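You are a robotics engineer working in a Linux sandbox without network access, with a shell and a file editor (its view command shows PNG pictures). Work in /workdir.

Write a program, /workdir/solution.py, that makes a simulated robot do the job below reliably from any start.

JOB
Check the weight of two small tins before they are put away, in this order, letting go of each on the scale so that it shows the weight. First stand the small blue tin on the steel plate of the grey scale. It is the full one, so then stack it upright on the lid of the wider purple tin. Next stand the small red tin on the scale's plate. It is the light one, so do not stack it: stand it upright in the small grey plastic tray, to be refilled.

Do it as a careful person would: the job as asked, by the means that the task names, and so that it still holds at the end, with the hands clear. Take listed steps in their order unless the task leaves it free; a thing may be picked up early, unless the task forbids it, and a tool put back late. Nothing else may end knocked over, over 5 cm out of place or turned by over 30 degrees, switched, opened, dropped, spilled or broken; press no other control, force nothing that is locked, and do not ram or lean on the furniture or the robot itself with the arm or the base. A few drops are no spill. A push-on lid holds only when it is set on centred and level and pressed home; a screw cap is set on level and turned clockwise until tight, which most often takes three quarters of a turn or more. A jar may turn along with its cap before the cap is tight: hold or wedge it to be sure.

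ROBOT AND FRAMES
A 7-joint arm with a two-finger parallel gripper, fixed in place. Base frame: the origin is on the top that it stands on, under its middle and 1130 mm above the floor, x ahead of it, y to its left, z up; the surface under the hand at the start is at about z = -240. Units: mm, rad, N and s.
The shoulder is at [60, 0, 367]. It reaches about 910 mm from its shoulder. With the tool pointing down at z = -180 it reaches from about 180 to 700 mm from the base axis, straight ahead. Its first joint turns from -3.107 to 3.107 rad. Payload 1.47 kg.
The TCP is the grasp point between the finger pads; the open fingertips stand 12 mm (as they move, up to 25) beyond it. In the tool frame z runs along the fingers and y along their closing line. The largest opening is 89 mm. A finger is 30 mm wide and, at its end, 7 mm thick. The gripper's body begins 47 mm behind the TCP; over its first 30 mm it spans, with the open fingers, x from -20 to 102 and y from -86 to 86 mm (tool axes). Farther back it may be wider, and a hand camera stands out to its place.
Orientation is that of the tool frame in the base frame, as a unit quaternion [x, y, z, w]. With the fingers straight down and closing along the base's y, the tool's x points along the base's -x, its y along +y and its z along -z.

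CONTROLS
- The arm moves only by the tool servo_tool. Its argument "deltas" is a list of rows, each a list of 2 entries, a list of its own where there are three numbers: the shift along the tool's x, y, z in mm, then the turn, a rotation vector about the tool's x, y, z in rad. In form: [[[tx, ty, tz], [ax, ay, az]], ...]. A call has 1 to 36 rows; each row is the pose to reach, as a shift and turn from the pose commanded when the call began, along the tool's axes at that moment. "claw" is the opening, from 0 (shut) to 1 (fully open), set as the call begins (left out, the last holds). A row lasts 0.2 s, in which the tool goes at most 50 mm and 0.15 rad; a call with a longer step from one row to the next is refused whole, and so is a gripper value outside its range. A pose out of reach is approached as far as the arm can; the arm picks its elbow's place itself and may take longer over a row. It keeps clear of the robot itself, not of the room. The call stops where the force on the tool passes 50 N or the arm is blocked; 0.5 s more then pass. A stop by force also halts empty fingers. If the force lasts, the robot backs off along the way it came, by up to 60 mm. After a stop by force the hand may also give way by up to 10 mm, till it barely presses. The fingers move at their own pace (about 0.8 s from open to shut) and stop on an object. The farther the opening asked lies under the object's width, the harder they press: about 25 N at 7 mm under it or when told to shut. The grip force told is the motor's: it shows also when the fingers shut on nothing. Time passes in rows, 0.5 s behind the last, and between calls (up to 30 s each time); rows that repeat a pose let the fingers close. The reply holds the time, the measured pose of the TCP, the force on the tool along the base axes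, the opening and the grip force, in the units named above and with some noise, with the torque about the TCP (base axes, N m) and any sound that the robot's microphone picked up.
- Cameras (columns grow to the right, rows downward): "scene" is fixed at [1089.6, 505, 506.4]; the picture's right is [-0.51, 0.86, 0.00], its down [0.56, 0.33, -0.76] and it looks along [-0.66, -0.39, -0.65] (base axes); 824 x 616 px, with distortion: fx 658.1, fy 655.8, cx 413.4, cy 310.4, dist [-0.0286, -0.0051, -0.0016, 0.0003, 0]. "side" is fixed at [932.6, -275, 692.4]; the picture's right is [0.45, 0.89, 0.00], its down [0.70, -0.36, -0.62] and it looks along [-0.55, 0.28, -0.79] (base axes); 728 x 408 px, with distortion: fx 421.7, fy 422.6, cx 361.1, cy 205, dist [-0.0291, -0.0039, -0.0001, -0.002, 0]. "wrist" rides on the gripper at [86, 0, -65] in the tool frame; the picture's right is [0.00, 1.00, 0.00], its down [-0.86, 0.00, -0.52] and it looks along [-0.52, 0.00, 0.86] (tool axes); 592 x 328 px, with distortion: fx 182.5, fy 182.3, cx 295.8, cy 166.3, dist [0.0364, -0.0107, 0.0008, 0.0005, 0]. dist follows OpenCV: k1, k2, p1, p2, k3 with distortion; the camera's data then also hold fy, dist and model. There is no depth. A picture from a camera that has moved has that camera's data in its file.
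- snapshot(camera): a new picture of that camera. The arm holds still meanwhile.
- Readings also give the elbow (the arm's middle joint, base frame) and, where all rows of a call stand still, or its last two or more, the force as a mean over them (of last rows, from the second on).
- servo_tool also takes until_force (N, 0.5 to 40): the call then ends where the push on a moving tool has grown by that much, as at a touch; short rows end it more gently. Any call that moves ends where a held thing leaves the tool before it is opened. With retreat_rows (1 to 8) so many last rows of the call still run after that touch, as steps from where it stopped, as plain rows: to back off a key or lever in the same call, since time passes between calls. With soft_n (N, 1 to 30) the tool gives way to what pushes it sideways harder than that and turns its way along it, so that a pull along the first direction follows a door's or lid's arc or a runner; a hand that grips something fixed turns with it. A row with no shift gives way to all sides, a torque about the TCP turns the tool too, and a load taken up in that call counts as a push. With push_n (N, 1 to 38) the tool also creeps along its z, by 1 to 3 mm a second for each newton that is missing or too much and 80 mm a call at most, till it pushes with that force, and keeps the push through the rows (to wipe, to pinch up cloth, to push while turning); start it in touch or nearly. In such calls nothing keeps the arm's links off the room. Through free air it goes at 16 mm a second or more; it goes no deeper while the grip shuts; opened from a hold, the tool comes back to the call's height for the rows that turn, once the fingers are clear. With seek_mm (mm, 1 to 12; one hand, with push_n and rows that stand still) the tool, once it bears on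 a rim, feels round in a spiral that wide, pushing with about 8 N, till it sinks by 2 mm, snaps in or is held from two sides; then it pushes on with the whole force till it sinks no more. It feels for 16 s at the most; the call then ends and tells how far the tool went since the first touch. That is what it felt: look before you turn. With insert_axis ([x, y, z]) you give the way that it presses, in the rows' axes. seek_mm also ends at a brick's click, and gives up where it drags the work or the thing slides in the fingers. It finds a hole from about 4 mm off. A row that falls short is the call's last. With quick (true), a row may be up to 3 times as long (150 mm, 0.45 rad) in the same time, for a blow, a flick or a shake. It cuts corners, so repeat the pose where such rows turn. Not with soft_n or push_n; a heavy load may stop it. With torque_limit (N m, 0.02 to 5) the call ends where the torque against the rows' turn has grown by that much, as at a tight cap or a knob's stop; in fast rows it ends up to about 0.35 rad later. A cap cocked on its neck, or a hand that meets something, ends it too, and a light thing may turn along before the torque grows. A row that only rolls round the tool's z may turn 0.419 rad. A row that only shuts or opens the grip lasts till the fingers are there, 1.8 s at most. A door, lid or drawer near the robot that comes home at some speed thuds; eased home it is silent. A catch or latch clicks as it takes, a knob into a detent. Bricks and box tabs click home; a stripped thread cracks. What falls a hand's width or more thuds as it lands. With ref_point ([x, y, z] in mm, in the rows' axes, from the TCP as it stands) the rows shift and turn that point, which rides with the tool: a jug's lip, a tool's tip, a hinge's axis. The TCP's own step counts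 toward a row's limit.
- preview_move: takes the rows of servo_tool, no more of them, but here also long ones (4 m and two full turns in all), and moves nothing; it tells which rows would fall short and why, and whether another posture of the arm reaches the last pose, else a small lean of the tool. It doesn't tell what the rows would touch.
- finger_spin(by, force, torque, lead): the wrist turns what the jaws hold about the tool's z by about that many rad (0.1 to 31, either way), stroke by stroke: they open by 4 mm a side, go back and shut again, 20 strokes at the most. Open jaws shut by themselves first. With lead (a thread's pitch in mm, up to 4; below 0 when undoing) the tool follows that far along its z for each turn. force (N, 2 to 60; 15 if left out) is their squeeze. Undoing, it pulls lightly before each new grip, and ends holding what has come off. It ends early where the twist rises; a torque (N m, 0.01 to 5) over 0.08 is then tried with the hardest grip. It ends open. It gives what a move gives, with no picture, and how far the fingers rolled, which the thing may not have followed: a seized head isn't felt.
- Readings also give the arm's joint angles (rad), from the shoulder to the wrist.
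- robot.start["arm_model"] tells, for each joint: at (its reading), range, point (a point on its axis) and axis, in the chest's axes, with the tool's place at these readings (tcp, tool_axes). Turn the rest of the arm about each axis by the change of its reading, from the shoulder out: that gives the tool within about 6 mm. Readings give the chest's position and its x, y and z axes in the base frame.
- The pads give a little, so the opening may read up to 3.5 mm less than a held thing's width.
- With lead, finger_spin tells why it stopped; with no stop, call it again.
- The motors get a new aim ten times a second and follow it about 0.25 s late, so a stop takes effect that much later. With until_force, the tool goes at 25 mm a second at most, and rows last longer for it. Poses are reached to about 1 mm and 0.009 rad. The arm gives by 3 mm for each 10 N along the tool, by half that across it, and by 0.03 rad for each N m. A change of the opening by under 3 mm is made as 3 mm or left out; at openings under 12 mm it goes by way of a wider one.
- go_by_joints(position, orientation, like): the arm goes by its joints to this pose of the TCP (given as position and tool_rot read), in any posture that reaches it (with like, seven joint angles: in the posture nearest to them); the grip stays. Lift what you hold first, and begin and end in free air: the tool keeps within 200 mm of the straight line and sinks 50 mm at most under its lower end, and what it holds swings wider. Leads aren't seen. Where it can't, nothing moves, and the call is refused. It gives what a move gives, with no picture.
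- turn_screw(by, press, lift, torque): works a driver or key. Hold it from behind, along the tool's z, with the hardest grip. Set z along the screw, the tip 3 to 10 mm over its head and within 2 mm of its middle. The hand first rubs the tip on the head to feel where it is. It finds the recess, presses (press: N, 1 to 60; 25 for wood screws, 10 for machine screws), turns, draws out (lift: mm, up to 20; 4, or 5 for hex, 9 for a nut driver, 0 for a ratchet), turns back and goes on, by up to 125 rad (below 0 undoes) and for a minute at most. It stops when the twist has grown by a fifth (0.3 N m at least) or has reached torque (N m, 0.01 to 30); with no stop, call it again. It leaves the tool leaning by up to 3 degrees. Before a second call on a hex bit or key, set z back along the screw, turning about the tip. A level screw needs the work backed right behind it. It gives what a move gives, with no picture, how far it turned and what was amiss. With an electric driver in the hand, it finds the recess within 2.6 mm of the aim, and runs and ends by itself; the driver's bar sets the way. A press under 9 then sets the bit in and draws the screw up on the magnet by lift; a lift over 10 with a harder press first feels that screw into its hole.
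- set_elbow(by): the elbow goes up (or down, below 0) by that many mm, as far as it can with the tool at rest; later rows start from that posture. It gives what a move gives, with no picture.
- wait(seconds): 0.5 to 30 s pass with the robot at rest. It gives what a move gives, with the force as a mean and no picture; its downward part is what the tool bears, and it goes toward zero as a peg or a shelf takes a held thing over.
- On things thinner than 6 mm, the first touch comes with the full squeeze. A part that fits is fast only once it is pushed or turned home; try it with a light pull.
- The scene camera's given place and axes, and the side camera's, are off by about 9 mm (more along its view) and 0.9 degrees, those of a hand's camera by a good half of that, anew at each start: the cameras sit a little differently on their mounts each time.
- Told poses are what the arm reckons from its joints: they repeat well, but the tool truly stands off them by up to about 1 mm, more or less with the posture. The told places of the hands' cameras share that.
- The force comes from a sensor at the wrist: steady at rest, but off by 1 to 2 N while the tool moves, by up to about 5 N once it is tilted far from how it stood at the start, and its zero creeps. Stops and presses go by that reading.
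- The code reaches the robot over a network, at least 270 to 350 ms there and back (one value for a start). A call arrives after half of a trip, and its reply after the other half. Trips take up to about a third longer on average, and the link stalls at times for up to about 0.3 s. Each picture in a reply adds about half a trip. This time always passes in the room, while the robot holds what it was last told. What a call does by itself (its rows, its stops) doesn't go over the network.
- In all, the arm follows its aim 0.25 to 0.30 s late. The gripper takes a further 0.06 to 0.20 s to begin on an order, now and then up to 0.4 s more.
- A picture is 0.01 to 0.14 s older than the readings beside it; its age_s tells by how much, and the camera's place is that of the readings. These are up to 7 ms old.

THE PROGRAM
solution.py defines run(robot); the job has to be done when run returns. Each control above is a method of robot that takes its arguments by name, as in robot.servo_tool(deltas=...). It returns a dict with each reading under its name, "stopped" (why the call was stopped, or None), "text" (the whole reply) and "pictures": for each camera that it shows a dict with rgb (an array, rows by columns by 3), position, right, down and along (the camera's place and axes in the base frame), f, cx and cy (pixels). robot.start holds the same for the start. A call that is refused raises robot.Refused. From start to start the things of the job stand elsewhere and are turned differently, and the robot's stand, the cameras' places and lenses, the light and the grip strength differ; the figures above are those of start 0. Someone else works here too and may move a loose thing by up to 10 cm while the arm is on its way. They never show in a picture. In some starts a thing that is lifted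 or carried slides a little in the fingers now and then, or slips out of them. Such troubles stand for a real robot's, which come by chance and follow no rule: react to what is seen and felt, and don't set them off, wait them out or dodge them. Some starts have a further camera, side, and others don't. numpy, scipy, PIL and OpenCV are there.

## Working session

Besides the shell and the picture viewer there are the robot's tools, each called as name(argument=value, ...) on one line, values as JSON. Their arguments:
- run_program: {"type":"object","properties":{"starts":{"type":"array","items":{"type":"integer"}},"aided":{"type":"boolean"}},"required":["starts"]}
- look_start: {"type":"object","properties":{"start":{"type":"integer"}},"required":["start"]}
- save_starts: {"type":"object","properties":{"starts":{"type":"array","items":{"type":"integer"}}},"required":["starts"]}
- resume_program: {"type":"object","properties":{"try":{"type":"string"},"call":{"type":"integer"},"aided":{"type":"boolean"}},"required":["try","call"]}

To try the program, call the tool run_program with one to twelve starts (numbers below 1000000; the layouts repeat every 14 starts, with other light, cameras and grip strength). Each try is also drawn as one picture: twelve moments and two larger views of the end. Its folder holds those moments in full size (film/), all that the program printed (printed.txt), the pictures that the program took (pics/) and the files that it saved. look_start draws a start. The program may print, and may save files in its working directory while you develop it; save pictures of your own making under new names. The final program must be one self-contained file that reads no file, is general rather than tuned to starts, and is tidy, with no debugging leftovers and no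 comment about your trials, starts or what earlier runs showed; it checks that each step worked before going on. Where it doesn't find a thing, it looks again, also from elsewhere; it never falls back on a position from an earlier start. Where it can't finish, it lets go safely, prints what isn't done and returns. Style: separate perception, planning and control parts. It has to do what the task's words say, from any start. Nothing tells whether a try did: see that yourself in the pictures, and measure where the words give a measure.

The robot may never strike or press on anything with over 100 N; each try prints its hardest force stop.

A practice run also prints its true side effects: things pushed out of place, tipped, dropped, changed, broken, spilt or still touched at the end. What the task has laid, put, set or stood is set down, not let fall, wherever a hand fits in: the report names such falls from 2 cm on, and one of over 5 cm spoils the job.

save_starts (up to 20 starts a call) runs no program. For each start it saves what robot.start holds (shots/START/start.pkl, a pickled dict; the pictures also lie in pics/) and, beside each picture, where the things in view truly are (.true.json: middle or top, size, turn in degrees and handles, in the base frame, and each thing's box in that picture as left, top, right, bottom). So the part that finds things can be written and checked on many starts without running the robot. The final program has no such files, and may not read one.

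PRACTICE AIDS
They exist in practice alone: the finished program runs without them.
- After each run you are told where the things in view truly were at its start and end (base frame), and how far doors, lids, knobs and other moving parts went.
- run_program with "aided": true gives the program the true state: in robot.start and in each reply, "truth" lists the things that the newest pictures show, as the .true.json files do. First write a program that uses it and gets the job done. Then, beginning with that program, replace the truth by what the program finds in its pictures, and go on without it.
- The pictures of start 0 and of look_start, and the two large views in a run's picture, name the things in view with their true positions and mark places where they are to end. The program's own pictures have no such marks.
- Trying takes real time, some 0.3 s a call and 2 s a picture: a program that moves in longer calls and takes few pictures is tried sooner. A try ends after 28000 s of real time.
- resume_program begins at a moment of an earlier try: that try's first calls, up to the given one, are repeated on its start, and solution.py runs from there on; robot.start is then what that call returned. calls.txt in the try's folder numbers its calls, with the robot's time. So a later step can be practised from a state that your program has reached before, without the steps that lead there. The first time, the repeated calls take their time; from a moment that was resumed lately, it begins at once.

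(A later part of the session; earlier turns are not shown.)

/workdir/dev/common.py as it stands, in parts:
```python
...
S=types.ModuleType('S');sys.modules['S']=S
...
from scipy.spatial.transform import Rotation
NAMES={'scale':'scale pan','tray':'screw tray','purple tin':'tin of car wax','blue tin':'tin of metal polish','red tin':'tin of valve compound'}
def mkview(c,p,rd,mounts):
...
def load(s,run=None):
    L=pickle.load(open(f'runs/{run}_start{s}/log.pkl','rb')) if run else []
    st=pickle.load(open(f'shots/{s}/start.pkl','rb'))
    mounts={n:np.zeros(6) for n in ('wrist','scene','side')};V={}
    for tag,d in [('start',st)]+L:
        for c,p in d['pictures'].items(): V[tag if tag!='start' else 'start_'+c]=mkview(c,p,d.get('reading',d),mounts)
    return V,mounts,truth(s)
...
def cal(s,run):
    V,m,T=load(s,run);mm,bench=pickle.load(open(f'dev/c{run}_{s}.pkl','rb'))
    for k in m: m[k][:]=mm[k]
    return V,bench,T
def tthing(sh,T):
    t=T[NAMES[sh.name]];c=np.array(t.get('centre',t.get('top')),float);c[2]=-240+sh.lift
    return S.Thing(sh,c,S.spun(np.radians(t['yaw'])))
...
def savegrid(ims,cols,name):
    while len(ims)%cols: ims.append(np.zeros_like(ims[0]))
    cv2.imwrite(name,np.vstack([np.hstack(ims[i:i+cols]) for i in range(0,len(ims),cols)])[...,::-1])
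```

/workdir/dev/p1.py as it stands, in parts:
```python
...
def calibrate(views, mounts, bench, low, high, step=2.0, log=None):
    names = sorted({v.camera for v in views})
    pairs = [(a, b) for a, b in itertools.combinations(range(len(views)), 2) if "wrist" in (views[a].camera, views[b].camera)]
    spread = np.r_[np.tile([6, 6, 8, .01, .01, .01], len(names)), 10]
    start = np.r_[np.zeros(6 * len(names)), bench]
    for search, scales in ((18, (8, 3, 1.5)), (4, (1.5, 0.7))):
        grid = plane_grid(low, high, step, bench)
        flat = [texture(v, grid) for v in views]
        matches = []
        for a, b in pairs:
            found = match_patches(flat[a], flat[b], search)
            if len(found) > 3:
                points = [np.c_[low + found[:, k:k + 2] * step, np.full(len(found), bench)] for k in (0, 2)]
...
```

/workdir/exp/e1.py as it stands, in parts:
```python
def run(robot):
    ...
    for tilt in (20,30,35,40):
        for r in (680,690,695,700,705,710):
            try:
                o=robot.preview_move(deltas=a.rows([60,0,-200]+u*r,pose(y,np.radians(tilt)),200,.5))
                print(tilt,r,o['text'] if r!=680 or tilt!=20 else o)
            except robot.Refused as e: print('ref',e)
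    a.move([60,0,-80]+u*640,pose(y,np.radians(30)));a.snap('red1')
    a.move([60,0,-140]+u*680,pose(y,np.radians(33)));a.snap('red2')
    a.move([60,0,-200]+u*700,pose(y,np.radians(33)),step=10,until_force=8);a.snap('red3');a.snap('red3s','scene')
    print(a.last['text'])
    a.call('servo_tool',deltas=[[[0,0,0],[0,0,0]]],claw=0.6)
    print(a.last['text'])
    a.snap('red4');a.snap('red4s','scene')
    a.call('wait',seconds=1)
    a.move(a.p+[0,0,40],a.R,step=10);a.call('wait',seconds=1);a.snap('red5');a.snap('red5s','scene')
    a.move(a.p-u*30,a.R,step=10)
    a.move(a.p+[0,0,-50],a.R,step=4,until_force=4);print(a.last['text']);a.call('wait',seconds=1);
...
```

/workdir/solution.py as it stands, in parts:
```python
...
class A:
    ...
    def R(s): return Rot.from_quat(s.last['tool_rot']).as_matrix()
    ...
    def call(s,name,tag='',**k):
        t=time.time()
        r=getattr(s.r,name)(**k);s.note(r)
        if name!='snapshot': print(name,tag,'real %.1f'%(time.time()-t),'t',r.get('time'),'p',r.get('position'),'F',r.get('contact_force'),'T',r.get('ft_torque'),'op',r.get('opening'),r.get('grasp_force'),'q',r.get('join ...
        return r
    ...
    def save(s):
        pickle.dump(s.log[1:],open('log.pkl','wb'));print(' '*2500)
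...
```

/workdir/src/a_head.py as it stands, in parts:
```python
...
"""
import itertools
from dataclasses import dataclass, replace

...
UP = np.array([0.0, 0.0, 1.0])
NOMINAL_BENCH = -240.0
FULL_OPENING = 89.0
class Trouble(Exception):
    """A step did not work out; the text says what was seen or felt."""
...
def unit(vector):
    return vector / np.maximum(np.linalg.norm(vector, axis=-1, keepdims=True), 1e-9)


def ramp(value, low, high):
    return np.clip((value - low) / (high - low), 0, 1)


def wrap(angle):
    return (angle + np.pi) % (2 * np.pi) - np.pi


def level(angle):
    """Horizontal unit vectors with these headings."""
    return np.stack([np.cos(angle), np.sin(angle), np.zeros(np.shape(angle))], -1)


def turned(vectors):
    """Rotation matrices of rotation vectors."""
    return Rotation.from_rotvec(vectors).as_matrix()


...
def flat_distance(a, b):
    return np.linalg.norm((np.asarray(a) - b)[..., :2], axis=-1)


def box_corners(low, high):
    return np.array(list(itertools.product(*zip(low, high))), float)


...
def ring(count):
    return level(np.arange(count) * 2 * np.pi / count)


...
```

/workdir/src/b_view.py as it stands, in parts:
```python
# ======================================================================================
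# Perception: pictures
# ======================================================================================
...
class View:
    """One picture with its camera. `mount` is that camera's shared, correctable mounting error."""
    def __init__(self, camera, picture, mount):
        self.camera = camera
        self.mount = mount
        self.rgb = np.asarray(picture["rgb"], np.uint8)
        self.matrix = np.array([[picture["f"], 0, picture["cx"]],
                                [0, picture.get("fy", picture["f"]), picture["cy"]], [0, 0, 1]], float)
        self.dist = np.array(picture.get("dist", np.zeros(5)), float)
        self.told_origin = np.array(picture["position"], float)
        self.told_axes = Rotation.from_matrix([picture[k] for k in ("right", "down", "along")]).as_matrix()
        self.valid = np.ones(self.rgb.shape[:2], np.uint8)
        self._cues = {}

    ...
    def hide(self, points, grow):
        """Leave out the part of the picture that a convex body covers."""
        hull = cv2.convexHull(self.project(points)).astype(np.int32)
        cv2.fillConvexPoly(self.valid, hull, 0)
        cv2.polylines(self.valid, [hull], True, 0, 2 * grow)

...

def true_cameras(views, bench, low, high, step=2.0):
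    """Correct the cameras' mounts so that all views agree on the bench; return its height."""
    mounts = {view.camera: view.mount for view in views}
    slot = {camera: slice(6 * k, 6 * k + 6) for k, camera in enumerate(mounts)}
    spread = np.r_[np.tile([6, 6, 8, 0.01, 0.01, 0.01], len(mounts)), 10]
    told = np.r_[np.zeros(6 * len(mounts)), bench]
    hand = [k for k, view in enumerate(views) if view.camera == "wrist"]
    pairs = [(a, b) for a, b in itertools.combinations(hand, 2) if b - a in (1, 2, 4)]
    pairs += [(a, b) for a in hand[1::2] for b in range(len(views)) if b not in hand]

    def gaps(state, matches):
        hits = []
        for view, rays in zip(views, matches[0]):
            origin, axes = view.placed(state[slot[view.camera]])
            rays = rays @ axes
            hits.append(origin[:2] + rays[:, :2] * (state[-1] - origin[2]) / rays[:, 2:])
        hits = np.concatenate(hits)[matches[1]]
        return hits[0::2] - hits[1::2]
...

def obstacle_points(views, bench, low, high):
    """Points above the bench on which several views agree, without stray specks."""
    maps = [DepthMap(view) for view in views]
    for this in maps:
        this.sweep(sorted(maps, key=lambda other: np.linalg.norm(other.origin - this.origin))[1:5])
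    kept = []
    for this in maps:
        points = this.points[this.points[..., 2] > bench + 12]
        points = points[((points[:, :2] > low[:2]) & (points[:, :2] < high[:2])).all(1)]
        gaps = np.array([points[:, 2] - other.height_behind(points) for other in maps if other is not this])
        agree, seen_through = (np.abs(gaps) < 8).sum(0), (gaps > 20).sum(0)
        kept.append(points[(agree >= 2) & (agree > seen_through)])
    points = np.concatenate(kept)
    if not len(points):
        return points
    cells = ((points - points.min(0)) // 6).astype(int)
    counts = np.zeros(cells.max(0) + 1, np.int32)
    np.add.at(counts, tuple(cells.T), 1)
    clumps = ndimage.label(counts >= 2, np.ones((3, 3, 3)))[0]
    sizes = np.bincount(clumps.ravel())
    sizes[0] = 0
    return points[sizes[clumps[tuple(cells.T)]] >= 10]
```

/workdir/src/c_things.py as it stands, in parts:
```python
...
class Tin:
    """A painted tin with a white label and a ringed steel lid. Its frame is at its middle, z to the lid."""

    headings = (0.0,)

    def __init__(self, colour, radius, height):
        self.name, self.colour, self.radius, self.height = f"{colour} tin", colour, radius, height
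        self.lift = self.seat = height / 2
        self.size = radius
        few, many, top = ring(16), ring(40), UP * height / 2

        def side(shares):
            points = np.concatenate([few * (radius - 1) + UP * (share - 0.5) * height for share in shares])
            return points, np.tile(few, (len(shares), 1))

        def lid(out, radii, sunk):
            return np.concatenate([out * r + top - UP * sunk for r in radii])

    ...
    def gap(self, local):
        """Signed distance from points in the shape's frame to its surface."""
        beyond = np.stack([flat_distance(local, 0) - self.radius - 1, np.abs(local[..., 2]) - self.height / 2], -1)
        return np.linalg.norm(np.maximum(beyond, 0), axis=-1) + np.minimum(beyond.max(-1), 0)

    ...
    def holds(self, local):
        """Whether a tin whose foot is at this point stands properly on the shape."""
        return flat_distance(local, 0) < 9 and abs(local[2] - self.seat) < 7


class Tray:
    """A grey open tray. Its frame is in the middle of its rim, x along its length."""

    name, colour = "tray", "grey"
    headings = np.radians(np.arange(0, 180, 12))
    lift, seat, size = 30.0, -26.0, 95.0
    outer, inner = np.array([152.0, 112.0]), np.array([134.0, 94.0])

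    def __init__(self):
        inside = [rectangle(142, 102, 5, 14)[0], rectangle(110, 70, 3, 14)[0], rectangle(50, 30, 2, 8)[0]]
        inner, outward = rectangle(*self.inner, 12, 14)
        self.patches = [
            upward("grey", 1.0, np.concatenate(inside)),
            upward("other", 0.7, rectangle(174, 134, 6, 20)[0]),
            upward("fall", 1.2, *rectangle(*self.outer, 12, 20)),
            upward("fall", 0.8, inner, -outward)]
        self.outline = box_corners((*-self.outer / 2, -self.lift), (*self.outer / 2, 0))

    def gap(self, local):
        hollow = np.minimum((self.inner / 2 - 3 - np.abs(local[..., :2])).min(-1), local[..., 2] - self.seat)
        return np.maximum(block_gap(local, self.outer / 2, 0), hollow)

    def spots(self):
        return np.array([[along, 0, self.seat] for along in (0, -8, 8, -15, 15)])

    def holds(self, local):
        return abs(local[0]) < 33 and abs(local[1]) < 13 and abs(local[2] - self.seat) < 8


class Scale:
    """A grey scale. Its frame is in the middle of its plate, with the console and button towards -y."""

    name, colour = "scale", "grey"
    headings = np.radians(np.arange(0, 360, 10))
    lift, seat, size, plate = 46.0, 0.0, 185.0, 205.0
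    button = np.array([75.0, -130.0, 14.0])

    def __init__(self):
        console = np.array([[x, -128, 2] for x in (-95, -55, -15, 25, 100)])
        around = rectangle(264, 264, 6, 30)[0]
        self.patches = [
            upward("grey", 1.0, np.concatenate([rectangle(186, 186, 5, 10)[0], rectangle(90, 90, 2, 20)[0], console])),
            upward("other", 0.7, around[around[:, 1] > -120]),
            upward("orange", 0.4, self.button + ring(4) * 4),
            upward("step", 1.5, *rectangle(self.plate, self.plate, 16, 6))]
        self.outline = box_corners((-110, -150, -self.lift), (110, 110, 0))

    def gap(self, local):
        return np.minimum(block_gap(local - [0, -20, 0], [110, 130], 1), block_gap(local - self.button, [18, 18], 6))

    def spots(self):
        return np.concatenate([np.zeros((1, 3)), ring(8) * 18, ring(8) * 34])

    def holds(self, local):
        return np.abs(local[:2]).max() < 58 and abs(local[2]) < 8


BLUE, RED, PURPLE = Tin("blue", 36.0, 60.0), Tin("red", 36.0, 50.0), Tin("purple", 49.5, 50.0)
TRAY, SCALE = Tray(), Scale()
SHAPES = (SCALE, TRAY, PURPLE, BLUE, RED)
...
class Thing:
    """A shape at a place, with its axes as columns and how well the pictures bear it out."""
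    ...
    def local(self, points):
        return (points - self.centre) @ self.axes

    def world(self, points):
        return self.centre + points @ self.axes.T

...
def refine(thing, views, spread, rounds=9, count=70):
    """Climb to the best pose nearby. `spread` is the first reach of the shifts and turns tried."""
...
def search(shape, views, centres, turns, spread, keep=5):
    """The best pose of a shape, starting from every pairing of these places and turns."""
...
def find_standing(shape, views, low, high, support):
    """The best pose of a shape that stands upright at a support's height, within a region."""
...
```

```bash
cd /workdir && python3 - <<'EOF'
p='/workdir/src/b_view.py';s=open(p).read()
s=s.replace('''def true_cameras(views, bench, low, high, step=2.0):
    """Correct the cameras' mounts so that all views agree on the bench; return its height."""
    mounts =''','''def true_cameras(sweep, others, bench, low, high, step=2.0):
    """Correct the cameras' mounts so that all views agree on the bench; return its height."""
    views = sweep + others
    mounts =''')
s=s.replace('''    hand = [k for k, view in enumerate(views) if view.camera == "wrist"]
    pairs = [(a, b) for a, b in itertools.combinations(hand, 2) if b - a in (1, 2, 4)]
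    pairs += [(a, b) for a in hand[1::2] for b in range(len(views)) if b not in hand]
''','''    pairs = [(a, b) for a, b in itertools.combinations(range(len(views)), 2)
             if a < len(sweep) and (b >= len(sweep) or b - a <= 3)]
''')
s=s.replace("def obstacle_points(views, bench, low, high):","def obstacle_points(views, bench, low, high):")
open(p,'w').write(s)

p='/workdir/src/c_things.py';s=open(p).read()
s=s.replace('''    headings = (0.0,)

    def __init__(self, colour, radius, height):
        self.name, self.colour, self.radius, self.height = f"{colour} tin", colour, radius, height
        self.lift = self.seat = height / 2
        self.size = radius
''','''    headings, sure = (0.0,), 0.55

    def __init__(self, colour, radius, height):
        self.name, self.colour, self.radius, self.height = f"{colour} tin", colour, radius, height
        self.lift = self.seat = self.top = height / 2
''')
s=s.replace('''    headings = np.radians(np.arange(0, 180, 12))
    lift, seat, size = 30.0, -26.0, 95.0''','''    headings, sure = np.radians(np.arange(0, 180, 12)), 0.66
    lift, seat, top = 30.0, -26.0, 0.0''')
s=s.replace('''    headings = np.radians(np.arange(0, 360, 10))
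    lift, seat, size, plate = 46.0, 0.0, 185.0, 205.0''','''    headings, sure = np.radians(np.arange(0, 360, 10)), 0.77
    lift, seat, top, plate = 46.0, 0.0, 0.0, 205.0''')
open(p,'w').write(s)
EOF
cat > src/d_room.py <<'EOF'
# ======================================================================================
# Perception: the room
# ======================================================================================

class Room:
    """What stands on the bench: the things of the job, and a distance field of all the rest."""

    LOW, HIGH = np.array([-100.0, -760.0, 0.0]), np.array([1000.0, 860.0, 0.0])
    CELL, LAYERS, RANGE = 5.0, 100, 16

    def __init__(self, bench, points, things):
        self.bench, self.points = bench, points
        self.things, self._field = {}, None
        for thing in things:
            self.note(thing)

    def note(self, thing):
        """Record where a thing is. The stereo points on it are its own, and no fixed obstacle."""
        self.things[thing.shape] = thing
        above = np.clip(self.points[:, 2:] - thing.centre[2], 0, 25)
        own = thing.gap(self.points - above * UP) < 16
        if own.sum() > 30:
            self.points, self._field = self.points[~own], None

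    def gaps(self, points, without=()):
        """Distance from each point to the nearest obstacle, not counting the shapes named."""
        if self._field is None:
            self._field = self._distance_field()
        cells = np.moveaxis(self._cells(points), -1, 0)
        gaps = ndimage.map_coordinates(self._field, cells, order=1, mode="nearest")
        gaps += np.minimum(points[..., 2] - self.bench, 0)
        for shape, thing in self.things.items():
            if shape not in without:
                gaps = np.minimum(gaps, thing.gap(points))
        return gaps

    def _cells(self, points):
        return (points - self.LOW - self.bench * UP)[..., [2, 0, 1]] / self.CELL

    def _distance_field(self):
        """Everything under a seen point counts as solid."""
        layer, row, column = np.rint(self._cells(self.points)).astype(int).T
        heights = np.zeros(((self.HIGH - self.LOW)[:2] / self.CELL + 1).astype(int), int)
        np.maximum.at(heights, (row, column), layer)
        flat = np.array([cv2.distanceTransform(np.uint8(heights < k), cv2.DIST_L2, 5) for k in range(self.LAYERS)])
        flat = np.minimum(flat, self.RANGE)
        field = flat.copy()
        for rise in range(1, self.RANGE):
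            np.minimum(field[rise:], np.sqrt(flat[:-rise] ** 2 + rise ** 2), out=field[rise:])
        return field * self.CELL

    def supports(self, shape):
        """Heights at which a shape may stand."""
        if shape not in (BLUE, RED):
            return [self.bench]
        return [self.bench] + [self.things[other].centre[2] + other.seat for other in (TRAY, SCALE, PURPLE)]

    def carrier(self, tin):
        """The shape on which a tin stands upright, if any."""
        foot = tin.centre - tin.shape.lift * UP
        for shape in (TRAY, SCALE, PURPLE):
            if tin.tilt < UPRIGHT and shape.holds(self.things[shape].local(foot)):
                return shape
        return None


EOF
cat > src/e_eyes.py <<'EOF'
# ======================================================================================
# Perception: looking
# ======================================================================================

UPRIGHT = np.radians(9)


def hide_hand(view, reading):
    """Leave the fingers and the palm out of a picture of the hand camera."""
    point, axes = np.array(reading["position"]), Rotation.from_quat(reading["tool_rot"]).as_matrix()
    half, tip = reading["opening"] / 2, fingertip(reading["opening"]) + 1
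    parts = [box_corners((-20, -60, -60), (22, 60, -45))]
    for side in (-1, 1):
        parts.append(np.r_[box_corners((-18, side * (half - 2), -50), (18, side * (half + 12), tip)),
                           box_corners((-18, side * (half - 2), -60), (18, side * (half + 44), -35))])
    for part in parts:
        view.hide(point + part @ axes.T, 6)


def without_things(view, things):
    """A copy of a view that leaves out what these things cover."""
    view = copy.copy(view)
    view.valid = view.valid.copy()
    for thing in things:
        view.hide(thing.world(thing.shape.outline * 1.05), 3)
    return view


def standing_spread(shape, reach):
    return [reach, reach, 0, 0, 0, 0 if isinstance(shape, Tin) else reach / 100]


def find_near(thing, views, supports, reach):
    """A thing as these views show it, at its last known place or within reach of it, else None."""
    shape = thing.shape
    same = refine(thing, views, standing_spread(shape, 3))
    others = [find_standing(shape, views, thing.centre - reach, thing.centre + reach, z) for z in supports]
    best = max([same] + [other for other in others if other], key=lambda found: found.score)
    if best.score > max(shape.sure, same.score + 0.06):
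        return best
    if same.score > shape.sure:
        return same
    return None


def find_held(held, view, point, axes):
    """A held tin in the tool frame as the hand camera shows it, else None. It may have slid or pivoted."""
    expected = Thing(held.shape, point + axes @ held.centre, axes @ held.axes)
    shifts = np.array([[x, 0, z] for x in range(-20, 21, 4) for z in range(-12, 33, 4)])
    turns = turned(np.outer(np.arange(-0.75, 0.8, 0.15), axes[:, 1])) @ expected.axes
    spread = [2, 2, 2, 0.04, 0.04, 0]
    same = refine(expected, [view], spread)
    other = search(held.shape, [view], expected.centre + shifts @ axes.T, turns, spread)
    best = other if other.score > same.score + 0.03 else same
    if best.score < held.shape.sure:
        return None
    return Thing(held.shape, (best.centre - point) @ axes, axes.T @ best.axes, best.score)


class Eyes:
    """The cameras, and what is known about how each sits on its mount."""

    def __init__(self, robot):
        self.robot = robot
        self.mounts = {camera: np.zeros(6) for camera in robot.start["pictures"]}
        self.first = [self._view(camera, picture, robot.start) for camera, picture in robot.start["pictures"].items()]

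    def look(self, reading, camera="wrist"):
        return self._view(camera, self.robot.snapshot(camera=camera)["pictures"][camera], reading)

    def overview(self, reading):
        return [self.look(reading, camera) for camera in self.mounts if camera != "wrist"]

    def _view(self, camera, picture, reading):
        view = View(camera, picture, self.mounts[camera])
        if camera == "wrist":
            hide_hand(view, reading)
        return view


EOF
cat > src/f_plan.py <<'EOF'
# ======================================================================================
# Planning
#
# A hand pose is an array (x, y, z, heading, lean): the TCP, the heading of the hand's
# camera side, and how far the fingers lean from straight down towards that heading.
# ======================================================================================

SHOULDER = np.array([60.0, 0.0, 367.0])
WRIST_REACH = 644.0
TURN_LIMIT = 2.8
TURNS = np.radians(np.arange(-160, 161, 10))
LEANS = np.radians([-16, -8, 0, 8, 15, 22, 28, 33])
BLOCKED = 1e4


def azimuth(points):
    """Heading of points as seen from the arm's first joint."""
    return np.arctan2(points[..., 1] - SHOULDER[1], points[..., 0] - SHOULDER[0])


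def polar_pose(bearing, radius, z, turn, lean):
    return np.r_[SHOULDER[:2] + radius * level(bearing)[:2], z, bearing + turn, lean]


def shifted(pose, shift):
    return pose + np.r_[shift, 0, 0]


def tool_axes(poses):
    """The tool's x, y and z axes, as columns."""
    out, lean = level(poses[..., 3]), poses[..., 4:]
    x, z = out * np.cos(lean) + UP * np.sin(lean), out * np.sin(lean) - UP * np.cos(lean)
    return np.stack([x, np.cross(z, x), z], -1)


def wrist_links(poses):
    """The middle of the arm's last link, and the centre of its wrist."""
    along, offset = tool_axes(poses)[..., 2], poses[..., :3] - SHOULDER
    outward = unit(offset - along * (offset * along).sum(-1, keepdims=True))
    return poses[..., :3] - 232 * along - 38 * outward, poses[..., :3] - 247 * along - 76 * outward


def strain(poses):
    """What poses cost the arm: little in an easy posture, BLOCKED out of reach."""
    stretch = np.linalg.norm(wrist_links(poses)[1] - SHOULDER, axis=-1)
    turn, lean = poses[..., 3] - azimuth(poses), poses[..., 4]
    cost = 2 * np.abs(turn) + 300 * (lean * np.sin(turn)) ** 2 + 25 * ramp(stretch, WRIST_REACH - 14, WRIST_REACH) ** 2
    return np.where((stretch > WRIST_REACH) | (np.abs(turn) > TURN_LIMIT + 0.1), BLOCKED, cost)


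def fingertip(opening):
    """How far the fingertips stand beyond the TCP."""
    return np.interp(opening, [0, 74, FULL_OPENING], [25, 19, 13])


def hand_balls(opening):
    """Balls that fill the hand, as rows (x, y, z, radius, clearance wanted) in the tool frame."""
    half, tip = opening / 2, fingertip(opening)
    side = [(x, half + 4, tip - 4, 4, 5) for x in (-11, 0, 11)]
    side += [(x, half + 7, z, 7, 6) for x in (-9, 9) for z in (tip - 14, -18)]
    side += [(0, half + 14, -37, 14, 9), (0, half + 26, -60, 16, 12), (0, 58, -82, 17, 14),
             (4, 28, -72, 25, 12), (0, 12, -115, 40, 18)]
    middle = [(4, 0, -72, 25, 12), (0, 0, -160, 42, 18), (0, 0, -200, 39, 18), (0, 0, -250, 39, 18),
              (-40, 0, -99, 22, 16), (0, -45, -165, 12, 16), (60, 0, -105, 17, 16), (93, 0, -80, 26, 16)]
    return np.r_[side, np.multiply(side, (1, -1, 1, 1, 1)), middle]


def tightness(room, poses, opening, without):
    """0 where the hand keeps all the clearances that it wants, 1 where it would touch something."""
    balls = hand_balls(opening)
    centres = poses[..., None, :3] + balls[:, :3] @ tool_axes(poses).swapaxes(-1, -2)
    centres = np.concatenate([centres, np.stack(wrist_links(poses), -2)], -2)
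    radii, wanted = np.r_[balls[:, 3], 42, 52], np.r_[balls[:, 4], 20, 20]
    return np.maximum(1 - (room.gaps(centres, without) - radii) / wanted, 0).max(-1)


def load_tightness(room, poses, held, without, wanted):
    """The same measure for the foot of a held tin."""
    foot = np.r_[ring(12) * held.shape.radius, np.zeros((1, 3))] - held.shape.lift * UP
    points = poses[..., None, :3] + held.world(foot) @ tool_axes(poses).swapaxes(-1, -2)
    return np.maximum(1 - room.gaps(points, without) / wanted, 0).max(-1)


def risk(tight):
    return np.where(tight > 1.15, BLOCKED, 250 * tight ** 2)


def holding_poses(centres, held, turns, lean):
    """Hand poses that bring a held tin's middle to each of these places with each of these turns."""
    poses = np.zeros((len(centres), len(turns), 5))
    poses[..., 3], poses[..., 4] = azimuth(centres)[:, None] + turns, lean
    poses[..., :3] = centres[:, None] - tool_axes(poses) @ held.centre
    return poses


def stance_costs(room, poses, shape):
    """What it costs to stand at these poses with the fingers open round a tin."""
    costs = strain(poses)
    free = costs < BLOCKED
    costs[free] += risk(tightness(room, poses[free], FULL_OPENING, [shape]))
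    return costs


def release_options(room, held, target, lean):
    """Poses, by spot and turn, that set a held tin down on a target, with their costs."""
    spots = target.shape.spots()
    centres = target.world(spots) + held.shape.lift * UP
    poses = holding_poses(centres, held, TURNS, lean)
    costs = stance_costs(room, poses, held.shape)
    lifted = shifted(poses[:, :1], 20 * UP)
    costs += risk(load_tightness(room, lifted, held, [held.shape, target.shape], 10))
    far = np.maximum(flat_distance(centres, SHOULDER) - 620, 0)
    return poses, costs + (0.3 * flat_distance(spots, 0) + 0.35 * far)[:, None]


def grips(shape):
    """Ways to hold an upright tin: the hand's lean, the tin in the tool frame, and what that costs."""
    for lean, depth, short in itertools.product(LEANS, (24, 16, 9, 3), (0, 8, 15)):
        under_palm = (shape.radius - short) * abs(np.sin(lean)) + depth * np.cos(lean) < 39
        if under_palm and (short == 0 or lean > 0.45):
            axes = tool_axes(np.array([0, 0, 0, 0, lean])).T
            held = Thing(shape, axes @ [short, 0, depth - shape.lift], axes)
            yield lean, held, 40 * lean ** 2 + 0.035 * (24 - depth) ** 2 + 1.5 * short


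def plan_grasp(room, tin, target, now):
    """The pose in which to grip a standing tin so that it can also be set down on the target."""
    options = []
    for lean, held, cost in grips(tin.shape):
        poses = holding_poses(tin.centre[None], held, TURNS, lean)[0]
        costs = cost + stance_costs(room, poses, tin.shape) + 2 * np.abs(poses[:, 3:] - now[3:]).sum(1)
        if costs.min() < min([BLOCKED] + [option[0] for option in options]):
            onward = release_options(room, held, target, lean)[1].min(0)
            costs += (onward + 8 * np.abs(TURNS[:, None] - TURNS)).min(1)
            options.append((costs.min(), poses[costs.argmin()]))
    cost, pose = min(options, key=lambda option: option[0], default=(BLOCKED, None))
    if cost >= BLOCKED:
        raise Trouble(f"no clear grip takes the {tin.shape.name} to the {target.shape.name}")
    return pose


def plan_release(room, held, target, now):
    """The pose in which a held tin stands on the target."""
    upright = np.arctan2(held.axes[0, 2], -held.axes[2, 2])
    options = []
    for slant in (0, -0.06, 0.06, -0.12, 0.12):
        poses, costs = release_options(room, held, target, upright + slant)
        costs += 3000 * slant ** 2 + 4 * np.abs(TURNS - (now[3] - azimuth(now)))
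        rocker = held.shape.radius * abs(slant)
        options.append((costs.min(), shifted(poses.reshape(-1, 5)[costs.argmin()], rocker * UP)))
    cost, pose = min(options, key=lambda option: option[0])
    if cost >= BLOCKED:
        raise Trouble(f"the {held.shape.name} cannot be set on the {target.shape.name} as it is held")
    return pose


def trace(waypoints, step, turn_step):
    """Poses along straight legs between waypoints, without the first, no more than a step apart."""
    poses = []
    for start, end in zip(waypoints[:-1], waypoints[1:]):
        leg = end - start
        count = int(max(np.linalg.norm(leg[:3]) / step, np.linalg.norm(leg[3:]) / turn_step)) + 1
        poses.append(np.linspace(start, end, count + 1)[1:])
    return np.concatenate(poses)


def crowding(room, poses, opening, held):
    """Tightness of the hand together with what it holds."""
    if held is None:
        return tightness(room, poses, opening, [])
    return np.maximum(tightness(room, poses, opening, [held.shape]), load_tightness(room, poses, held, [held.shape], 18))


def plan_path(room, start, goal, opening, held):
    """Waypoints that lead up, across on a short and low way that is clear, and down."""
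    ways = [[start, goal]]
    for end, out in itertools.product((start, goal), ring(8)):
        ways.append([start, shifted(end, 120 * out), goal])
    lengths = [flat_distance(way[1:], way[:-1]).sum() for way in ways]
    options = [(0.25 * length + rise, way, rise) for way, length in zip(ways, lengths) for rise in range(0, 400, 15)]
    unavoidable = min(crowding(room, np.array([start, goal]), opening, held).max(), 0.7)
    least, best = BLOCKED, None
    for cost, way, rise in sorted(options, key=lambda option: option[0]):
        if cost >= least:
            break
        across = np.array(way)
        across[:, 2] = max(start[2], goal[2]) + rise
        poses = trace([start, *across], 14, 0.1)[1:]
        poses = poses[poses[:, 2] > across[0, 2] - 1]
        cost += 4 * risk(max(crowding(room, poses, opening, held).max(initial=0) - unavoidable, 0))
        cost += BLOCKED * (strain(poses) >= BLOCKED).any()
        if cost < least:
            least, best = cost, [start, *across, goal]
    if best is None:
        raise Trouble("no clear path was found")
    return best


def plan_viewpoint(room, hover, opening, held, rise=0.0):
    """A clear pose near a hover from which the hand camera sees past a held tin to what lies below."""
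    poses = np.array([shifted(hover, rise * UP - back * level(hover[3])) for back in (75, 55, 35, 15, 0)])
    costs = risk(crowding(room, poses, opening, held)) + strain(poses) + 5 * np.arange(len(poses))
    return poses[costs.argmin()]


def sweep_poses(bearings, height):
    """Overlapping views of the bench, from changing sides so that they also true the camera."""
    stances = itertools.cycle([(590, 0, 0.3), (490, 0.9, 0.14), (590, 0, 0.3), (490, -0.9, 0.14)])
    return [polar_pose(bearing, radius, height, turn, lean) for bearing, (radius, turn, lean) in zip(bearings, stances)]


def poses_around(point, height):
    """Views that show a place and what stands round it."""
    bearing, radius = azimuth(point), np.clip(flat_distance(point, SHOULDER), 480, 700)
    return [polar_pose(bearing + aside, radius + out, height, 0, 0.3)
            for aside, out in ((0, -100), (-0.1, -20), (0, 30), (0.12, -20))]


EOF
cat > src/g_arm.py <<'EOF'
# ======================================================================================
# Control: the arm
# ======================================================================================

class Arm:
    """The robot, commanded in hand poses."""

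    ROWS = 24
    GRIP = 0.6

    def __init__(self, robot):
        self.robot, self.reading = robot, robot.start

    @property
    def point(self):
        return np.array(self.reading["position"], float)

    @property
    def axes(self):
        return Rotation.from_quat(self.reading["tool_rot"]).as_matrix()

    @property
    def opening(self):
        return self.reading["opening"]

    @property
    def pose(self):
        axes, joints = self.axes, self.reading["joint angles"]
        about = azimuth(self.point) - joints[4] - joints[6]
        heading = about + wrap(np.arctan2(axes[0, 1], -axes[1, 1]) - about)
        return np.r_[self.point, heading, np.arctan2(axes[2, 0], -axes[2, 2])]

    def is_at(self, pose, distance, angle):
        turn = Rotation.from_matrix(self.axes.T @ tool_axes(pose)).magnitude()
        return np.linalg.norm(self.point - pose[:3]) < distance and turn < angle

    def move(self, waypoints, step):
        """Go through free air, and make sure of having arrived."""
        goal = waypoints[-1]
        for way in (waypoints, [goal]):
            stopped = self._follow(trace([self.pose, *way], step, 0.12))
            if stopped:
                raise Trouble(f"a move was {stopped}")
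            if self.is_at(goal, 2.0, 0.02):
                return
            if not self.is_at(goal, 25.0, 0.2):
                break
        if not self.is_at(goal, 5.0, 0.04):
            raise Trouble("the arm fell short of a pose")

    def feel(self, goal, force, gentle=0.0):
        """Go straight to a pose, more slowly over the last stretch; return whether a touch came first."""
        now = self.pose
        slow = shifted(goal, gentle * unit((now - goal)[:3]))
        poses = np.r_[trace([now, slow], 5, 0.02), trace([slow, goal], 2.5, 0.02)]
        return bool(self._follow(poses, until_force=force))

    def set_claw(self, claw):
        self._call("servo_tool", deltas=[[[0, 0, 0], [0, 0, 0]]], claw=claw)

    def wait(self, seconds):
        self._call("wait", seconds=seconds)

    def straighten(self, pose):
        """Go to a pose in free air by the joints, so as to end with the elbow up and the wrist untwisted."""
        like = [azimuth(pose), 0.5, 0, 2.0, 0, 0.4, azimuth(pose) - pose[3]]
        turn = Rotation.from_matrix(tool_axes(pose)).as_quat()
        self._call("go_by_joints", position=pose[:3].tolist(), orientation=turn.tolist(), like=np.array(like).tolist())

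    def _follow(self, poses, **options):
        for first in range(0, len(poses), self.ROWS):
            part = poses[first:first + self.ROWS]
            shifts = (part[:, :3] - self.point) @ self.axes
            turns = Rotation.from_matrix(self.axes.T @ tool_axes(part)).as_rotvec()
            stopped = self._call("servo_tool", deltas=np.stack([shifts, turns], 1).tolist(), **options)
            if stopped or not self.is_at(part[-1], 25.0, 0.2):
                return stopped
        return None

    def _call(self, control, **arguments):
        try:
            self.reading = getattr(self.robot, control)(**arguments)
        except self.robot.Refused as refusal:
            raise Trouble(f"{control} was refused: {refusal}") from refusal
        return self.reading["stopped"]


EOF
cat > src/h_job.py <<'EOF'
# ======================================================================================
# Control: the job
# ======================================================================================

STEPS = ((BLUE, SCALE), (BLUE, PURPLE), (RED, SCALE), (RED, TRAY))
SURVEY_HEIGHT = NOMINAL_BENCH + 410


class Job:
    """Carries out the steps, looking before each touch and checking after it."""

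    def __init__(self, robot):
        self.arm, self.eyes = Arm(robot), Eyes(robot)
        self.room = None
        self.held = None

    # Looking

    def look(self):
        return self.eyes.look(self.arm.reading)

    def views_from(self, poses):
        views = []
        for pose in poses:
            self.arm.move([pose], 45)
            views.append(self.look())
        return views

    def survey(self):
        """Look over the bench from high above: true the cameras, find the things and map the rest."""
        now = self.arm.pose
        self.arm.move([shifted(now, (SURVEY_HEIGHT + 60 - now[2]) * UP)], 45)
        poses = sweep_poses(np.linspace(1.05, -0.4, 8), SURVEY_HEIGHT)
        self.arm.straighten(shifted(poses[0], 60 * UP))
        views = self.views_from(poses)
        bench = true_cameras(views, self.eyes.first, NOMINAL_BENCH, Room.LOW, Room.HIGH)
        things = {shape: find_standing(shape, views + self.eyes.first, Room.LOW, Room.HIGH, bench) for shape in SHAPES}
        for shape, thing in things.items():
            if thing is None or thing.score < shape.sure:
                raise Trouble(f"the {shape.name} was not found")
        views += self.views_from(poses_around(things[TRAY].centre, SURVEY_HEIGHT))
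        self.room = Room(bench, obstacle_points(views, bench, Room.LOW, Room.HIGH), things.values())

    def in_hand(self):
        """The held tin in the base frame."""
        return Thing(self.held.shape, self.arm.point + self.arm.axes @ self.held.centre, self.arm.axes @ self.held.axes)

    def spot(self, shape, view, reach=130):
        """Look for a thing round its last known place; note it and return how far it has moved, else None."""
        known = self.room.things[shape]
        covers = [self.room.things[tin] for tin in (BLUE, RED) if self.room.carrier(self.room.things[tin]) is shape]
        if self.held:
            covers = [tin for tin in covers if tin.shape is not self.held.shape] + [self.in_hand()]
        found = find_near(known, [without_things(view, covers)], self.room.supports(shape), reach)
        if found is None:
            return None
        self.room.note(found)
        return np.linalg.norm(found.centre - known.centre)

    def locate(self, shape):
        """Find a thing again, from here or else from elsewhere; return whether it is seen in place from here."""
        moved = self.spot(shape, self.look())
        if moved is not None:
            return moved < 12
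        for pose in poses_around(self.room.things[shape].centre, self.room.bench + 230):
            self.travel(pose)
            if self.spot(shape, self.look(), 200) is not None:
                return False
        raise Trouble(f"the {shape.name} is no longer to be seen")

    # Moving

    def travel(self, goal):
        path = plan_path(self.room, self.arm.pose, goal, self.arm.opening, self.held)
        self.arm.move(path[1:], 25 if self.held else 45)

    def hover_over(self, pose, thing):
        """The pose straight above, with the fingers or the held tin clear of a thing."""
        top = thing.centre[2] + thing.shape.top
        if self.held is None:
            return shifted(pose, (top + 45 - pose[2]) * UP)
        foot = pose[2] + (tool_axes(pose) @ self.held.centre)[2] - self.held.shape.lift
        return shifted(pose, (max(top + 25, self.room.bench + 65) - foot) * UP)

    def has_tin(self):
        return 64 < self.arm.opening < 80

    # Handling

    def pick(self, shape, target):
        things = self.room.things
        for _ in range(5):
            grasp = plan_grasp(self.room, things[shape], things[target], self.arm.pose)
            self.travel(self.hover_over(grasp, things[shape]))
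            if self.locate(shape):
                break
        else:
            raise Trouble(f"the {shape.name} is never where it was last seen")
        tin = things[shape]
        grasp = plan_grasp(self.room, tin, things[target], self.arm.pose)
        self.travel(self.hover_over(grasp, tin))
        if self.arm.feel(grasp, 6):
            raise Trouble(f"the hand met something on its way down to the {shape.name}")
        self.arm.set_claw(Arm.GRIP)
        if not self.has_tin():
            raise Trouble(f"the fingers did not close on the {shape.name}")
        self.held = Thing(shape, (tin.centre - self.arm.point) @ self.arm.axes * [1, 0, 1], self.arm.axes.T @ tin.axes)
        lift = max(25, self.room.bench + 65 - (tin.centre[2] - shape.lift))
        self.arm.move([shifted(self.arm.pose, lift * UP)], 15)

    def place(self, target):
        things, shape = self.room.things, self.held.shape
        for _ in range(5):
            hover = self.hover_over(plan_release(self.room, self.held, things[target], self.arm.pose), things[target])
            self.travel(plan_viewpoint(self.room, hover, self.arm.opening, self.held))
            self.check_hold(self.look())
            if self.locate(target):
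                break
        else:
            raise Trouble(f"the {target.name} is never where it was last seen")
        release = plan_release(self.room, self.held, things[target], self.arm.pose)
        hover = self.hover_over(release, things[target])
        self.travel(hover)
        self.check_hold(self.look())
        release = plan_release(self.room, self.held, things[target], self.arm.pose)
        hover = self.hover_over(release, things[target])
        self.travel(hover)
        touched = self.arm.feel(shifted(release, -9 * UP), 4, gentle=18)
        if not touched or not self.has_tin() or self.arm.point[2] > release[2] + 7:
            raise Trouble(f"the {shape.name} did not meet the {target.name} where it should")
        tin = self.in_hand()
        self.arm.set_claw(1.0)
        self.held = None
        self.room.note(Thing(shape, np.r_[tin.centre[:2], things[target].centre[2] + target.seat + shape.lift], np.eye(3)))
        self.arm.move([self.hover_over(self.arm.pose, things[shape])], 15)

    def check_hold(self, view):
        held = find_held(self.held, view, self.arm.point, self.arm.axes) if self.has_tin() else None
        if held is None:
            raise Trouble(f"the {self.held.shape.name} is no longer seen in the hand")
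        self.held = held

    def transfer(self, shape, target):
        self.pick(shape, target)
        self.place(target)
        self.arm.wait(2.0 if target is SCALE else 0.5)
        self.locate(shape)
        if self.room.carrier(self.room.things[shape]) is not target:
            raise Trouble(f"the {shape.name} does not stand on the {target.name}")


def run(robot):
    job = Job(robot)
    try:
        job.survey()
        for shape, target in STEPS:
            job.transfer(shape, target)
            print(f"Done: the {shape.name} stands on the {target.name}.")
        job.arm.move([shifted(job.arm.pose, 120 * UP)], 30)
    except Trouble as trouble:
        print(f"Not finished: {trouble}.")
EOF
sed -i 's/^import itertools$/import copy\nimport itertools/; s/from dataclasses import dataclass, replace/from dataclasses import dataclass/' src/a_head.py
cat > dev/logger.py <<'EOF'


# ---- development logging (not part of the final program) ----
import pickle as _pickle, time as _time, traceback as _tb
np.set_printoptions(precision=2, suppress=True, linewidth=200)
_LOG = []; _TRUTH = {}
_SHORT = {'tin of metal polish': 'blue', 'tin of valve compound': 'red', 'tin of car wax': 'purple', 'screw tray': 'tray', 'scale pan': 'scale'}
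def _fmt(x):
    if isinstance(x, Thing):
        return '%s c=%s ax=%s hd=%.0f s=%.2f' % (x.shape.name, x.centre.round(1), x.axes[:, 2].round(2), np.degrees(np.arctan2(x.axes[1, 0], x.axes[0, 0])), x.score)
    if isinstance(x, np.ndarray) and x.shape == (5,):
        return '%s turn %.0f lean %.0f' % (x[:3].round(1), np.degrees(x[3] - azimuth(x)), np.degrees(x[4]))
    if isinstance(x, list): return ' > '.join(_fmt(y) for y in x[1:-1])
    return str(x)
class _Spy:
    def __init__(s, robot):
        s._r = robot; s.start = robot.start; s.Refused = robot.Refused; s.n = 0
        _LOG.append(('start', {}, s._plain(robot.start))); s._truth(robot.start)
    def _plain(s, r):
        d = {k: v for k, v in dict(r).items() if k != 'pictures'}
        d['pictures'] = {c: {k: (cv2.imencode('.png', np.ascontiguousarray(v))[1] if k == 'rgb' else v) for k, v in dict(p).items()} for c, p in (r.get('pictures') or {}).items()}
        return d
    def _truth(s, r):
        for t in r.get('truth') or []:
            if t['name'] in _SHORT and ('centre' in t or t['name'] in ('scale pan', 'screw tray')):
                c = (tuple(t.get('centre', t.get('top'))), t.get('tilt'))
                old = _TRUTH.get(t['name'])
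                if old is None or np.abs(np.subtract(old[0][:2], c[0][:2])).max() > 1.5 or old[1] != c[1] and None not in (old[1], c[1]):
                    print('      TRUTH', _SHORT[t['name']], c, t.get('yaw')); _TRUTH[t['name']] = c
    def __getattr__(s, name):
        def call(**k):
            s.n += 1
            r = getattr(s._r, name)(**k)
            _LOG.append((name, k, s._plain(r)))
            if name == 'snapshot': print(' %d snap %s' % (s.n, k['camera']))
            else: print(' %d %s rows=%s %s t=%s p=%s F=%s op=%s/%s q=%s %s' % (s.n, name[:5], len(k.get('deltas', [])), {a: b for a, b in k.items() if a in ('claw', 'until_force')} or '', r.get('time'), r.get('position'), r.get('contact_force'), r.get('opening'), r.get('grasp_force'), np.round(r.get('joint angles'), 2), r.get('stopped') or ''))
            s._truth(r)
            return r
        return call
def _traced(name):
    f = globals()[name]
    def g(*a, **k):
        t = _time.process_time()
        try: out = f(*a, **k)
        except Trouble as e:
            print('   #', name, 'TROUBLE', e); raise
        print('   #', name, '%.1fs' % (_time.process_time() - t), _fmt(out) if name != 'obstacle_points' else len(out)); return out
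    globals()[name] = g
for _n in ('find_near', 'find_held', 'plan_grasp', 'plan_release', 'plan_path', 'true_cameras', 'obstacle_points', 'find_fallen', 'find_anywhere', 'plan_righting'):
    if _n in globals(): _traced(_n)
_room_init = Room.__init__
def _init(self, bench, points, things):
    things = list(things)
    for t in things: print('   # survey', _fmt(t))
    _pickle.dump((bench, points.astype(np.float32), [(t.shape.name, t.centre, t.axes) for t in things]), open('room.pkl', 'wb'))
    _room_init(self, bench, points, things)
Room.__init__ = _init
_eyes_init = Eyes.__init__; _EYES = []
def _einit(self, robot):
    _eyes_init(self, robot); _EYES.append(self)
Eyes.__init__ = _einit
_run = run
def run(robot):
    try: _run(_Spy(robot))
    except Exception: print(_tb.format_exc())
    finally:
        _pickle.dump((_LOG, _EYES[0].mounts), open('log.pkl', 'wb')); print(' ' * 2500)
EOF
cat > build.sh <<'EOF'
#!/bin/bash
cd /workdir
if [ "$1" = dev ]; then cat src/[a-z]_*.py dev/logger.py > solution.py; else cat src/[a-z]_*.py > solution.py; fi
python3 -c "import ast;ast.parse(open('/workdir/solution.py').read())" && wc -l solution.py
EOF
chmod +x build.sh; ./build.sh dev
cat > dev/u8.py <<'EOF'
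from common import *
# offline planning test on the 005 surveys
def fmt(x): return '%s turn %.0f lean %.0f' % (x[:3].round(0), np.degrees(x[3] - S.azimuth(x)), np.degrees(x[4]))
for s in map(int,sys.argv[1:]):
    V,bench,T=cal(s,'005');fn=f'dev/pts005_{s}.npy'
    if not os.path.exists(fn):
        t=time.time();np.save(fn,S.obstacle_points([v for k,v in V.items() if k.startswith('v')],bench,S.Room.LOW,S.Room.HIGH));print('stereo',time.time()-t)
    room=S.Room(bench,np.load(fn),[tthing(sh,T) for sh in S.SHAPES])
    now=S.polar_pose(0,550,170,0,.3);print('==',s,len(room.points))
    for sh,tg in S.STEPS:
        t=time.time();tin=room.things[sh]
        g=S.plan_grasp(room,tin,room.things[tg],now);R=S.tool_axes(g)
        held=S.Thing(sh,(tin.centre-g[:3])@R,R.T@tin.axes);t1=time.time()
        r=S.plan_release(room,held,room.things[tg],g);t2=time.time()
        a=S.shifted(g,[0,0,max(25,bench+65-tin.centre[2]+sh.lift)]);tt=room.things[tg]
        b=S.shifted(r,[0,0,max(tt.centre[2]+tg.top+25,bench+65)-tt.centre[2]-tg.seat])
        vp=S.plan_viewpoint(room,b,73,held)
        p=S.plan_path(room,a,vp,73,held);t3=time.time()
        c=r[:3]+S.tool_axes(r)@held.centre
        print(sh.name[:4],tg.name[:5],fmt(g),'d%.0f'%(tin.centre[2]+sh.lift-g[2]),'t%.2f'%S.tightness(room,g,89,[sh]),'->',fmt(r),'t%.2f'%S.tightness(room,r,89,[sh]),'off',tt.local(c)[:2].round(),'back %.0f'%S.flat_distance(vp,b),'vias',len(p)-4,'rise %.0f'%(p[1][2]-max(a[2],b[2])),'(%.1f %.1f %.1f)'%(t1-t,t2-t1,t3-t2))
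        room.note(S.Thing(sh,c,np.eye(3)));now=b
EOF
python3 dev/u8.py 0 7 11 > /tmp/a 2>&1 & python3 dev/u8.py 6 9 8 >/tmp/b 2>&1; wait; cat /tmp/a /tmp/b
```

```text
1250 solution.py
stereo 38.90546107292175
== 0 84574
blue scale [ 343.  483. -204.] turn 0 lean 0 d24 t0.00 -> [ 654.  191. -158.] turn 0 lean 0 t0.00 off [13. 13.] back 75 vias 0 rise 0 (0.8 0.1 0.0)
blue purpl [ 654.  191. -158.] turn 0 lean 0 d24 t0.00 -> [ 403.   49. -154.] turn 0 lean 0 t0.00 off [0. 0.] back 75 vias 0 rise 0 (0.1 0.0 0.0)
red  scale [ 468.  386. -206.] turn 0 lean 0 d16 t0.00 -> [ 654.  191. -160.] turn 0 lean 0 t0.00 off [13. 13.] back 75 vias 0 rise 0 (0.3 0.1 0.0)
red  tray [ 654.  191. -147.] turn 110 lean 0 d3 t0.00 -> [ 605. -289. -189.] turn 130 lean 0 t0.00 off [0. 0.] back 0 vias 0 rise 0 (0.4 0.0 0.0)
stereo 39.56331777572632
== 7 82603
blue scale [ 368.  462. -204.] turn 0 lean 0 d24 t0.00 -> [ 654.  191. -158.] turn 0 lean 0 t0.00 off [13. 13.] back 75 vias 0 rise 0 (0.7 0.1 0.0)
blue purpl [ 654.  191. -158.] turn 0 lean 0 d24 t0.00 -> [ 414.   32. -154.] turn 0 lean 0 t0.00 off [0. 0.] back 75 vias 0 rise 0 (0.1 0.0 0.0)
red  scale [ 573.  425. -206.] turn 0 lean 22 d16 t0.00 -> [ 654.  191. -160.] turn 0 lean 22 t0.00 off [13. 13.] back 75 vias 0 rise 0 (0.3 0.1 0.0)
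red  tray [ 654.  191. -147.] turn 160 lean -8 d3 t0.00 -> [ 616. -294. -189.] turn 150 lean -8 t0.00 off [-15.   0.] back 0 vias 0 rise 0 (0.5 0.0 0.0)
stereo 34.21771454811096
== 11 58030
blue scale [ 372.  440. -204.] turn 0 lean 0 d24 t0.00 -> [ 654.  191. -158.] turn 0 lean 0 t0.00 off [13. 13.] back 75 vias 0 rise 0 (0.7 0.1 0.0)
blue purpl [ 654.  191. -158.] turn 0 lean 0 d24 t0.00 -> [ 403.   50. -154.] turn 0 lean 0 t0.00 off [0. 0.] back 75 vias 0 rise 0 (0.1 0.0 0.0)
red  scale [ 545.  339. -214.] turn 70 lean 0 d24 t0.00 -> [ 654.  191. -168.] turn 70 lean 0 t0.00 off [13. 13.] back 75 vias 0 rise 0 (0.3 0.1 0.0)
red  tray [ 654.  191. -147.] turn 20 lean 0 d3 t0.00 -> [ 470. -133. -189.] turn 20 lean 0 t0.08 off [0. 0.] back 0 vias 0 rise 0 (0.3 0.0 0.0)
stereo 38.972174406051636
== 6 105245
blue scale [ 448.  339. -204.] turn -60 lean 0 d24 t0.00 -> [ 654.  191. -158.] turn -60 lean 0 t0.00 off [13. 13.] back 75 vias 0 rise 0 (0.7 0.1 0.0)
blue purpl [ 654.  191. -158.] turn 0 lean 0 d24 t0.00 -> [ 374.   96. -154.] turn 0 lean 0 t0.00 off [0. 0.] back 75 vias 0 rise 0 (0.1 0.0 0.0)
red  scale [ 544.  436. -193.] turn 20 lean 8 d3 t0.00 -> [ 654.  191. -147.] turn 10 lean 8 t0.00 off [13. 13.] back 75 vias 0 rise 0 (0.2 0.1 0.0)
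red  tray [ 654.  191. -147.] turn -160 lean -16 d3 t0.00 -> [ 675. -223. -187.] turn -160 lean -19 t0.00 off [15.  0.] back 0 vias 0 rise 0 (0.3 0.0 0.0)
stereo 39.30850696563721
== 9 99244
blue scale [ 477.  341. -204.] turn -40 lean 0 d24 t0.00 -> [ 654.  191. -158.] turn -40 lean 0 t0.00 off [13. 13.] back 75 vias 0 rise 0 (0.8 0.1 0.0)
blue purpl [ 654.  191. -158.] turn 0 lean 0 d24 t0.00 -> [ 403.   50. -154.] turn 0 lean 0 t0.00 off [0. 0.] back 75 vias 0 rise 0 (0.1 0.0 0.0)
red  scale [ 599.  415. -193.] turn 0 lean 22 d3 t0.00 -> [ 654.  191. -147.] turn 0 lean 22 t0.00 off [13. 13.] back 75 vias 0 rise 0 (0.1 0.1 0.0)
red  tray [ 654.  191. -153.] turn -160 lean -16 d9 t0.00 -> [ 675. -203. -195.] turn -160 lean -16 t0.00 off [-8.  0.] back 0 vias 0 rise 0 (0.3 0.0 0.0)
stereo 34.881756067276
== 8 82232
blue scale [ 515.  462. -196.] turn -10 lean 8 d16 t0.00 -> [ 654.  191. -150.] turn -10 lean 8 t0.00 off [13. 13.] back 75 vias 0 rise 0 (0.6 0.1 0.0)
blue purpl [ 654.  191. -158.] turn 0 lean 0 d24 t0.00 -> [ 441.   24. -154.] turn 0 lean 0 t0.00 off [0. 0.] back 75 vias 0 rise 0 (0.1 0.0 0.0)
red  scale [ 430.  518. -193.] turn 0 lean 8 d3 t0.00 -> [ 654.  191. -147.] turn 0 lean 8 t0.00 off [13. 13.] back 75 vias 0 rise 0 (0.3 0.1 0.0)
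red  tray [ 654.  191. -147.] turn 0 lean 28 d3 t0.00 -> [ 745.  -58. -189.] turn 10 lean 28 t0.00 off [0. 0.] back 75 vias 0 rise 0 (0.2 0.0 0.0)
```

```bash
cd /workdir && cat >> dev/common.py <<'EOF'
def heightmap(room,box=((150,-480),(900,620)),sc=2.5):
    lo,hi=np.array(box,float);n=((hi-lo)/sc).astype(int);H=np.zeros(n)
    p=room.points;p=p[((p[:,:2]>lo)&(p[:,:2]<hi-sc)).all(1)];c=((p[:,:2]-lo)/sc).astype(int)
    np.maximum.at(H,(c[:,0],c[:,1]),p[:,2]-room.bench)
    im=cv2.applyColorMap(np.uint8(np.clip(np.sqrt(H/380),0,1)*255),cv2.COLORMAP_TURBO)[...,::-1].copy();im[H==0]=0
    for t in room.things.values():
        o=(t.world(t.shape.outline)[:,:2]-lo)/sc
        cv2.polylines(im,[cv2.convexHull(np.round(o[:,::-1]).astype(np.int32))],True,(255,255,255),1)
    return im[::-1,::-1]
EOF
cat > dev/u9.py <<'EOF'
from common import *
ims=[]
for s in (0,6,9,8,11,7):
    V,bench,T=cal(s,'005')
    room=S.Room(bench,np.load(f'dev/pts005_{s}.npy'),[tthing(sh,T) for sh in S.SHAPES])
    ims.append(heightmap(room,sc=2))
savegrid(ims,3,'pics/hm.png')
EOF
python3 dev/u9.py
```

```text
(no output)
```

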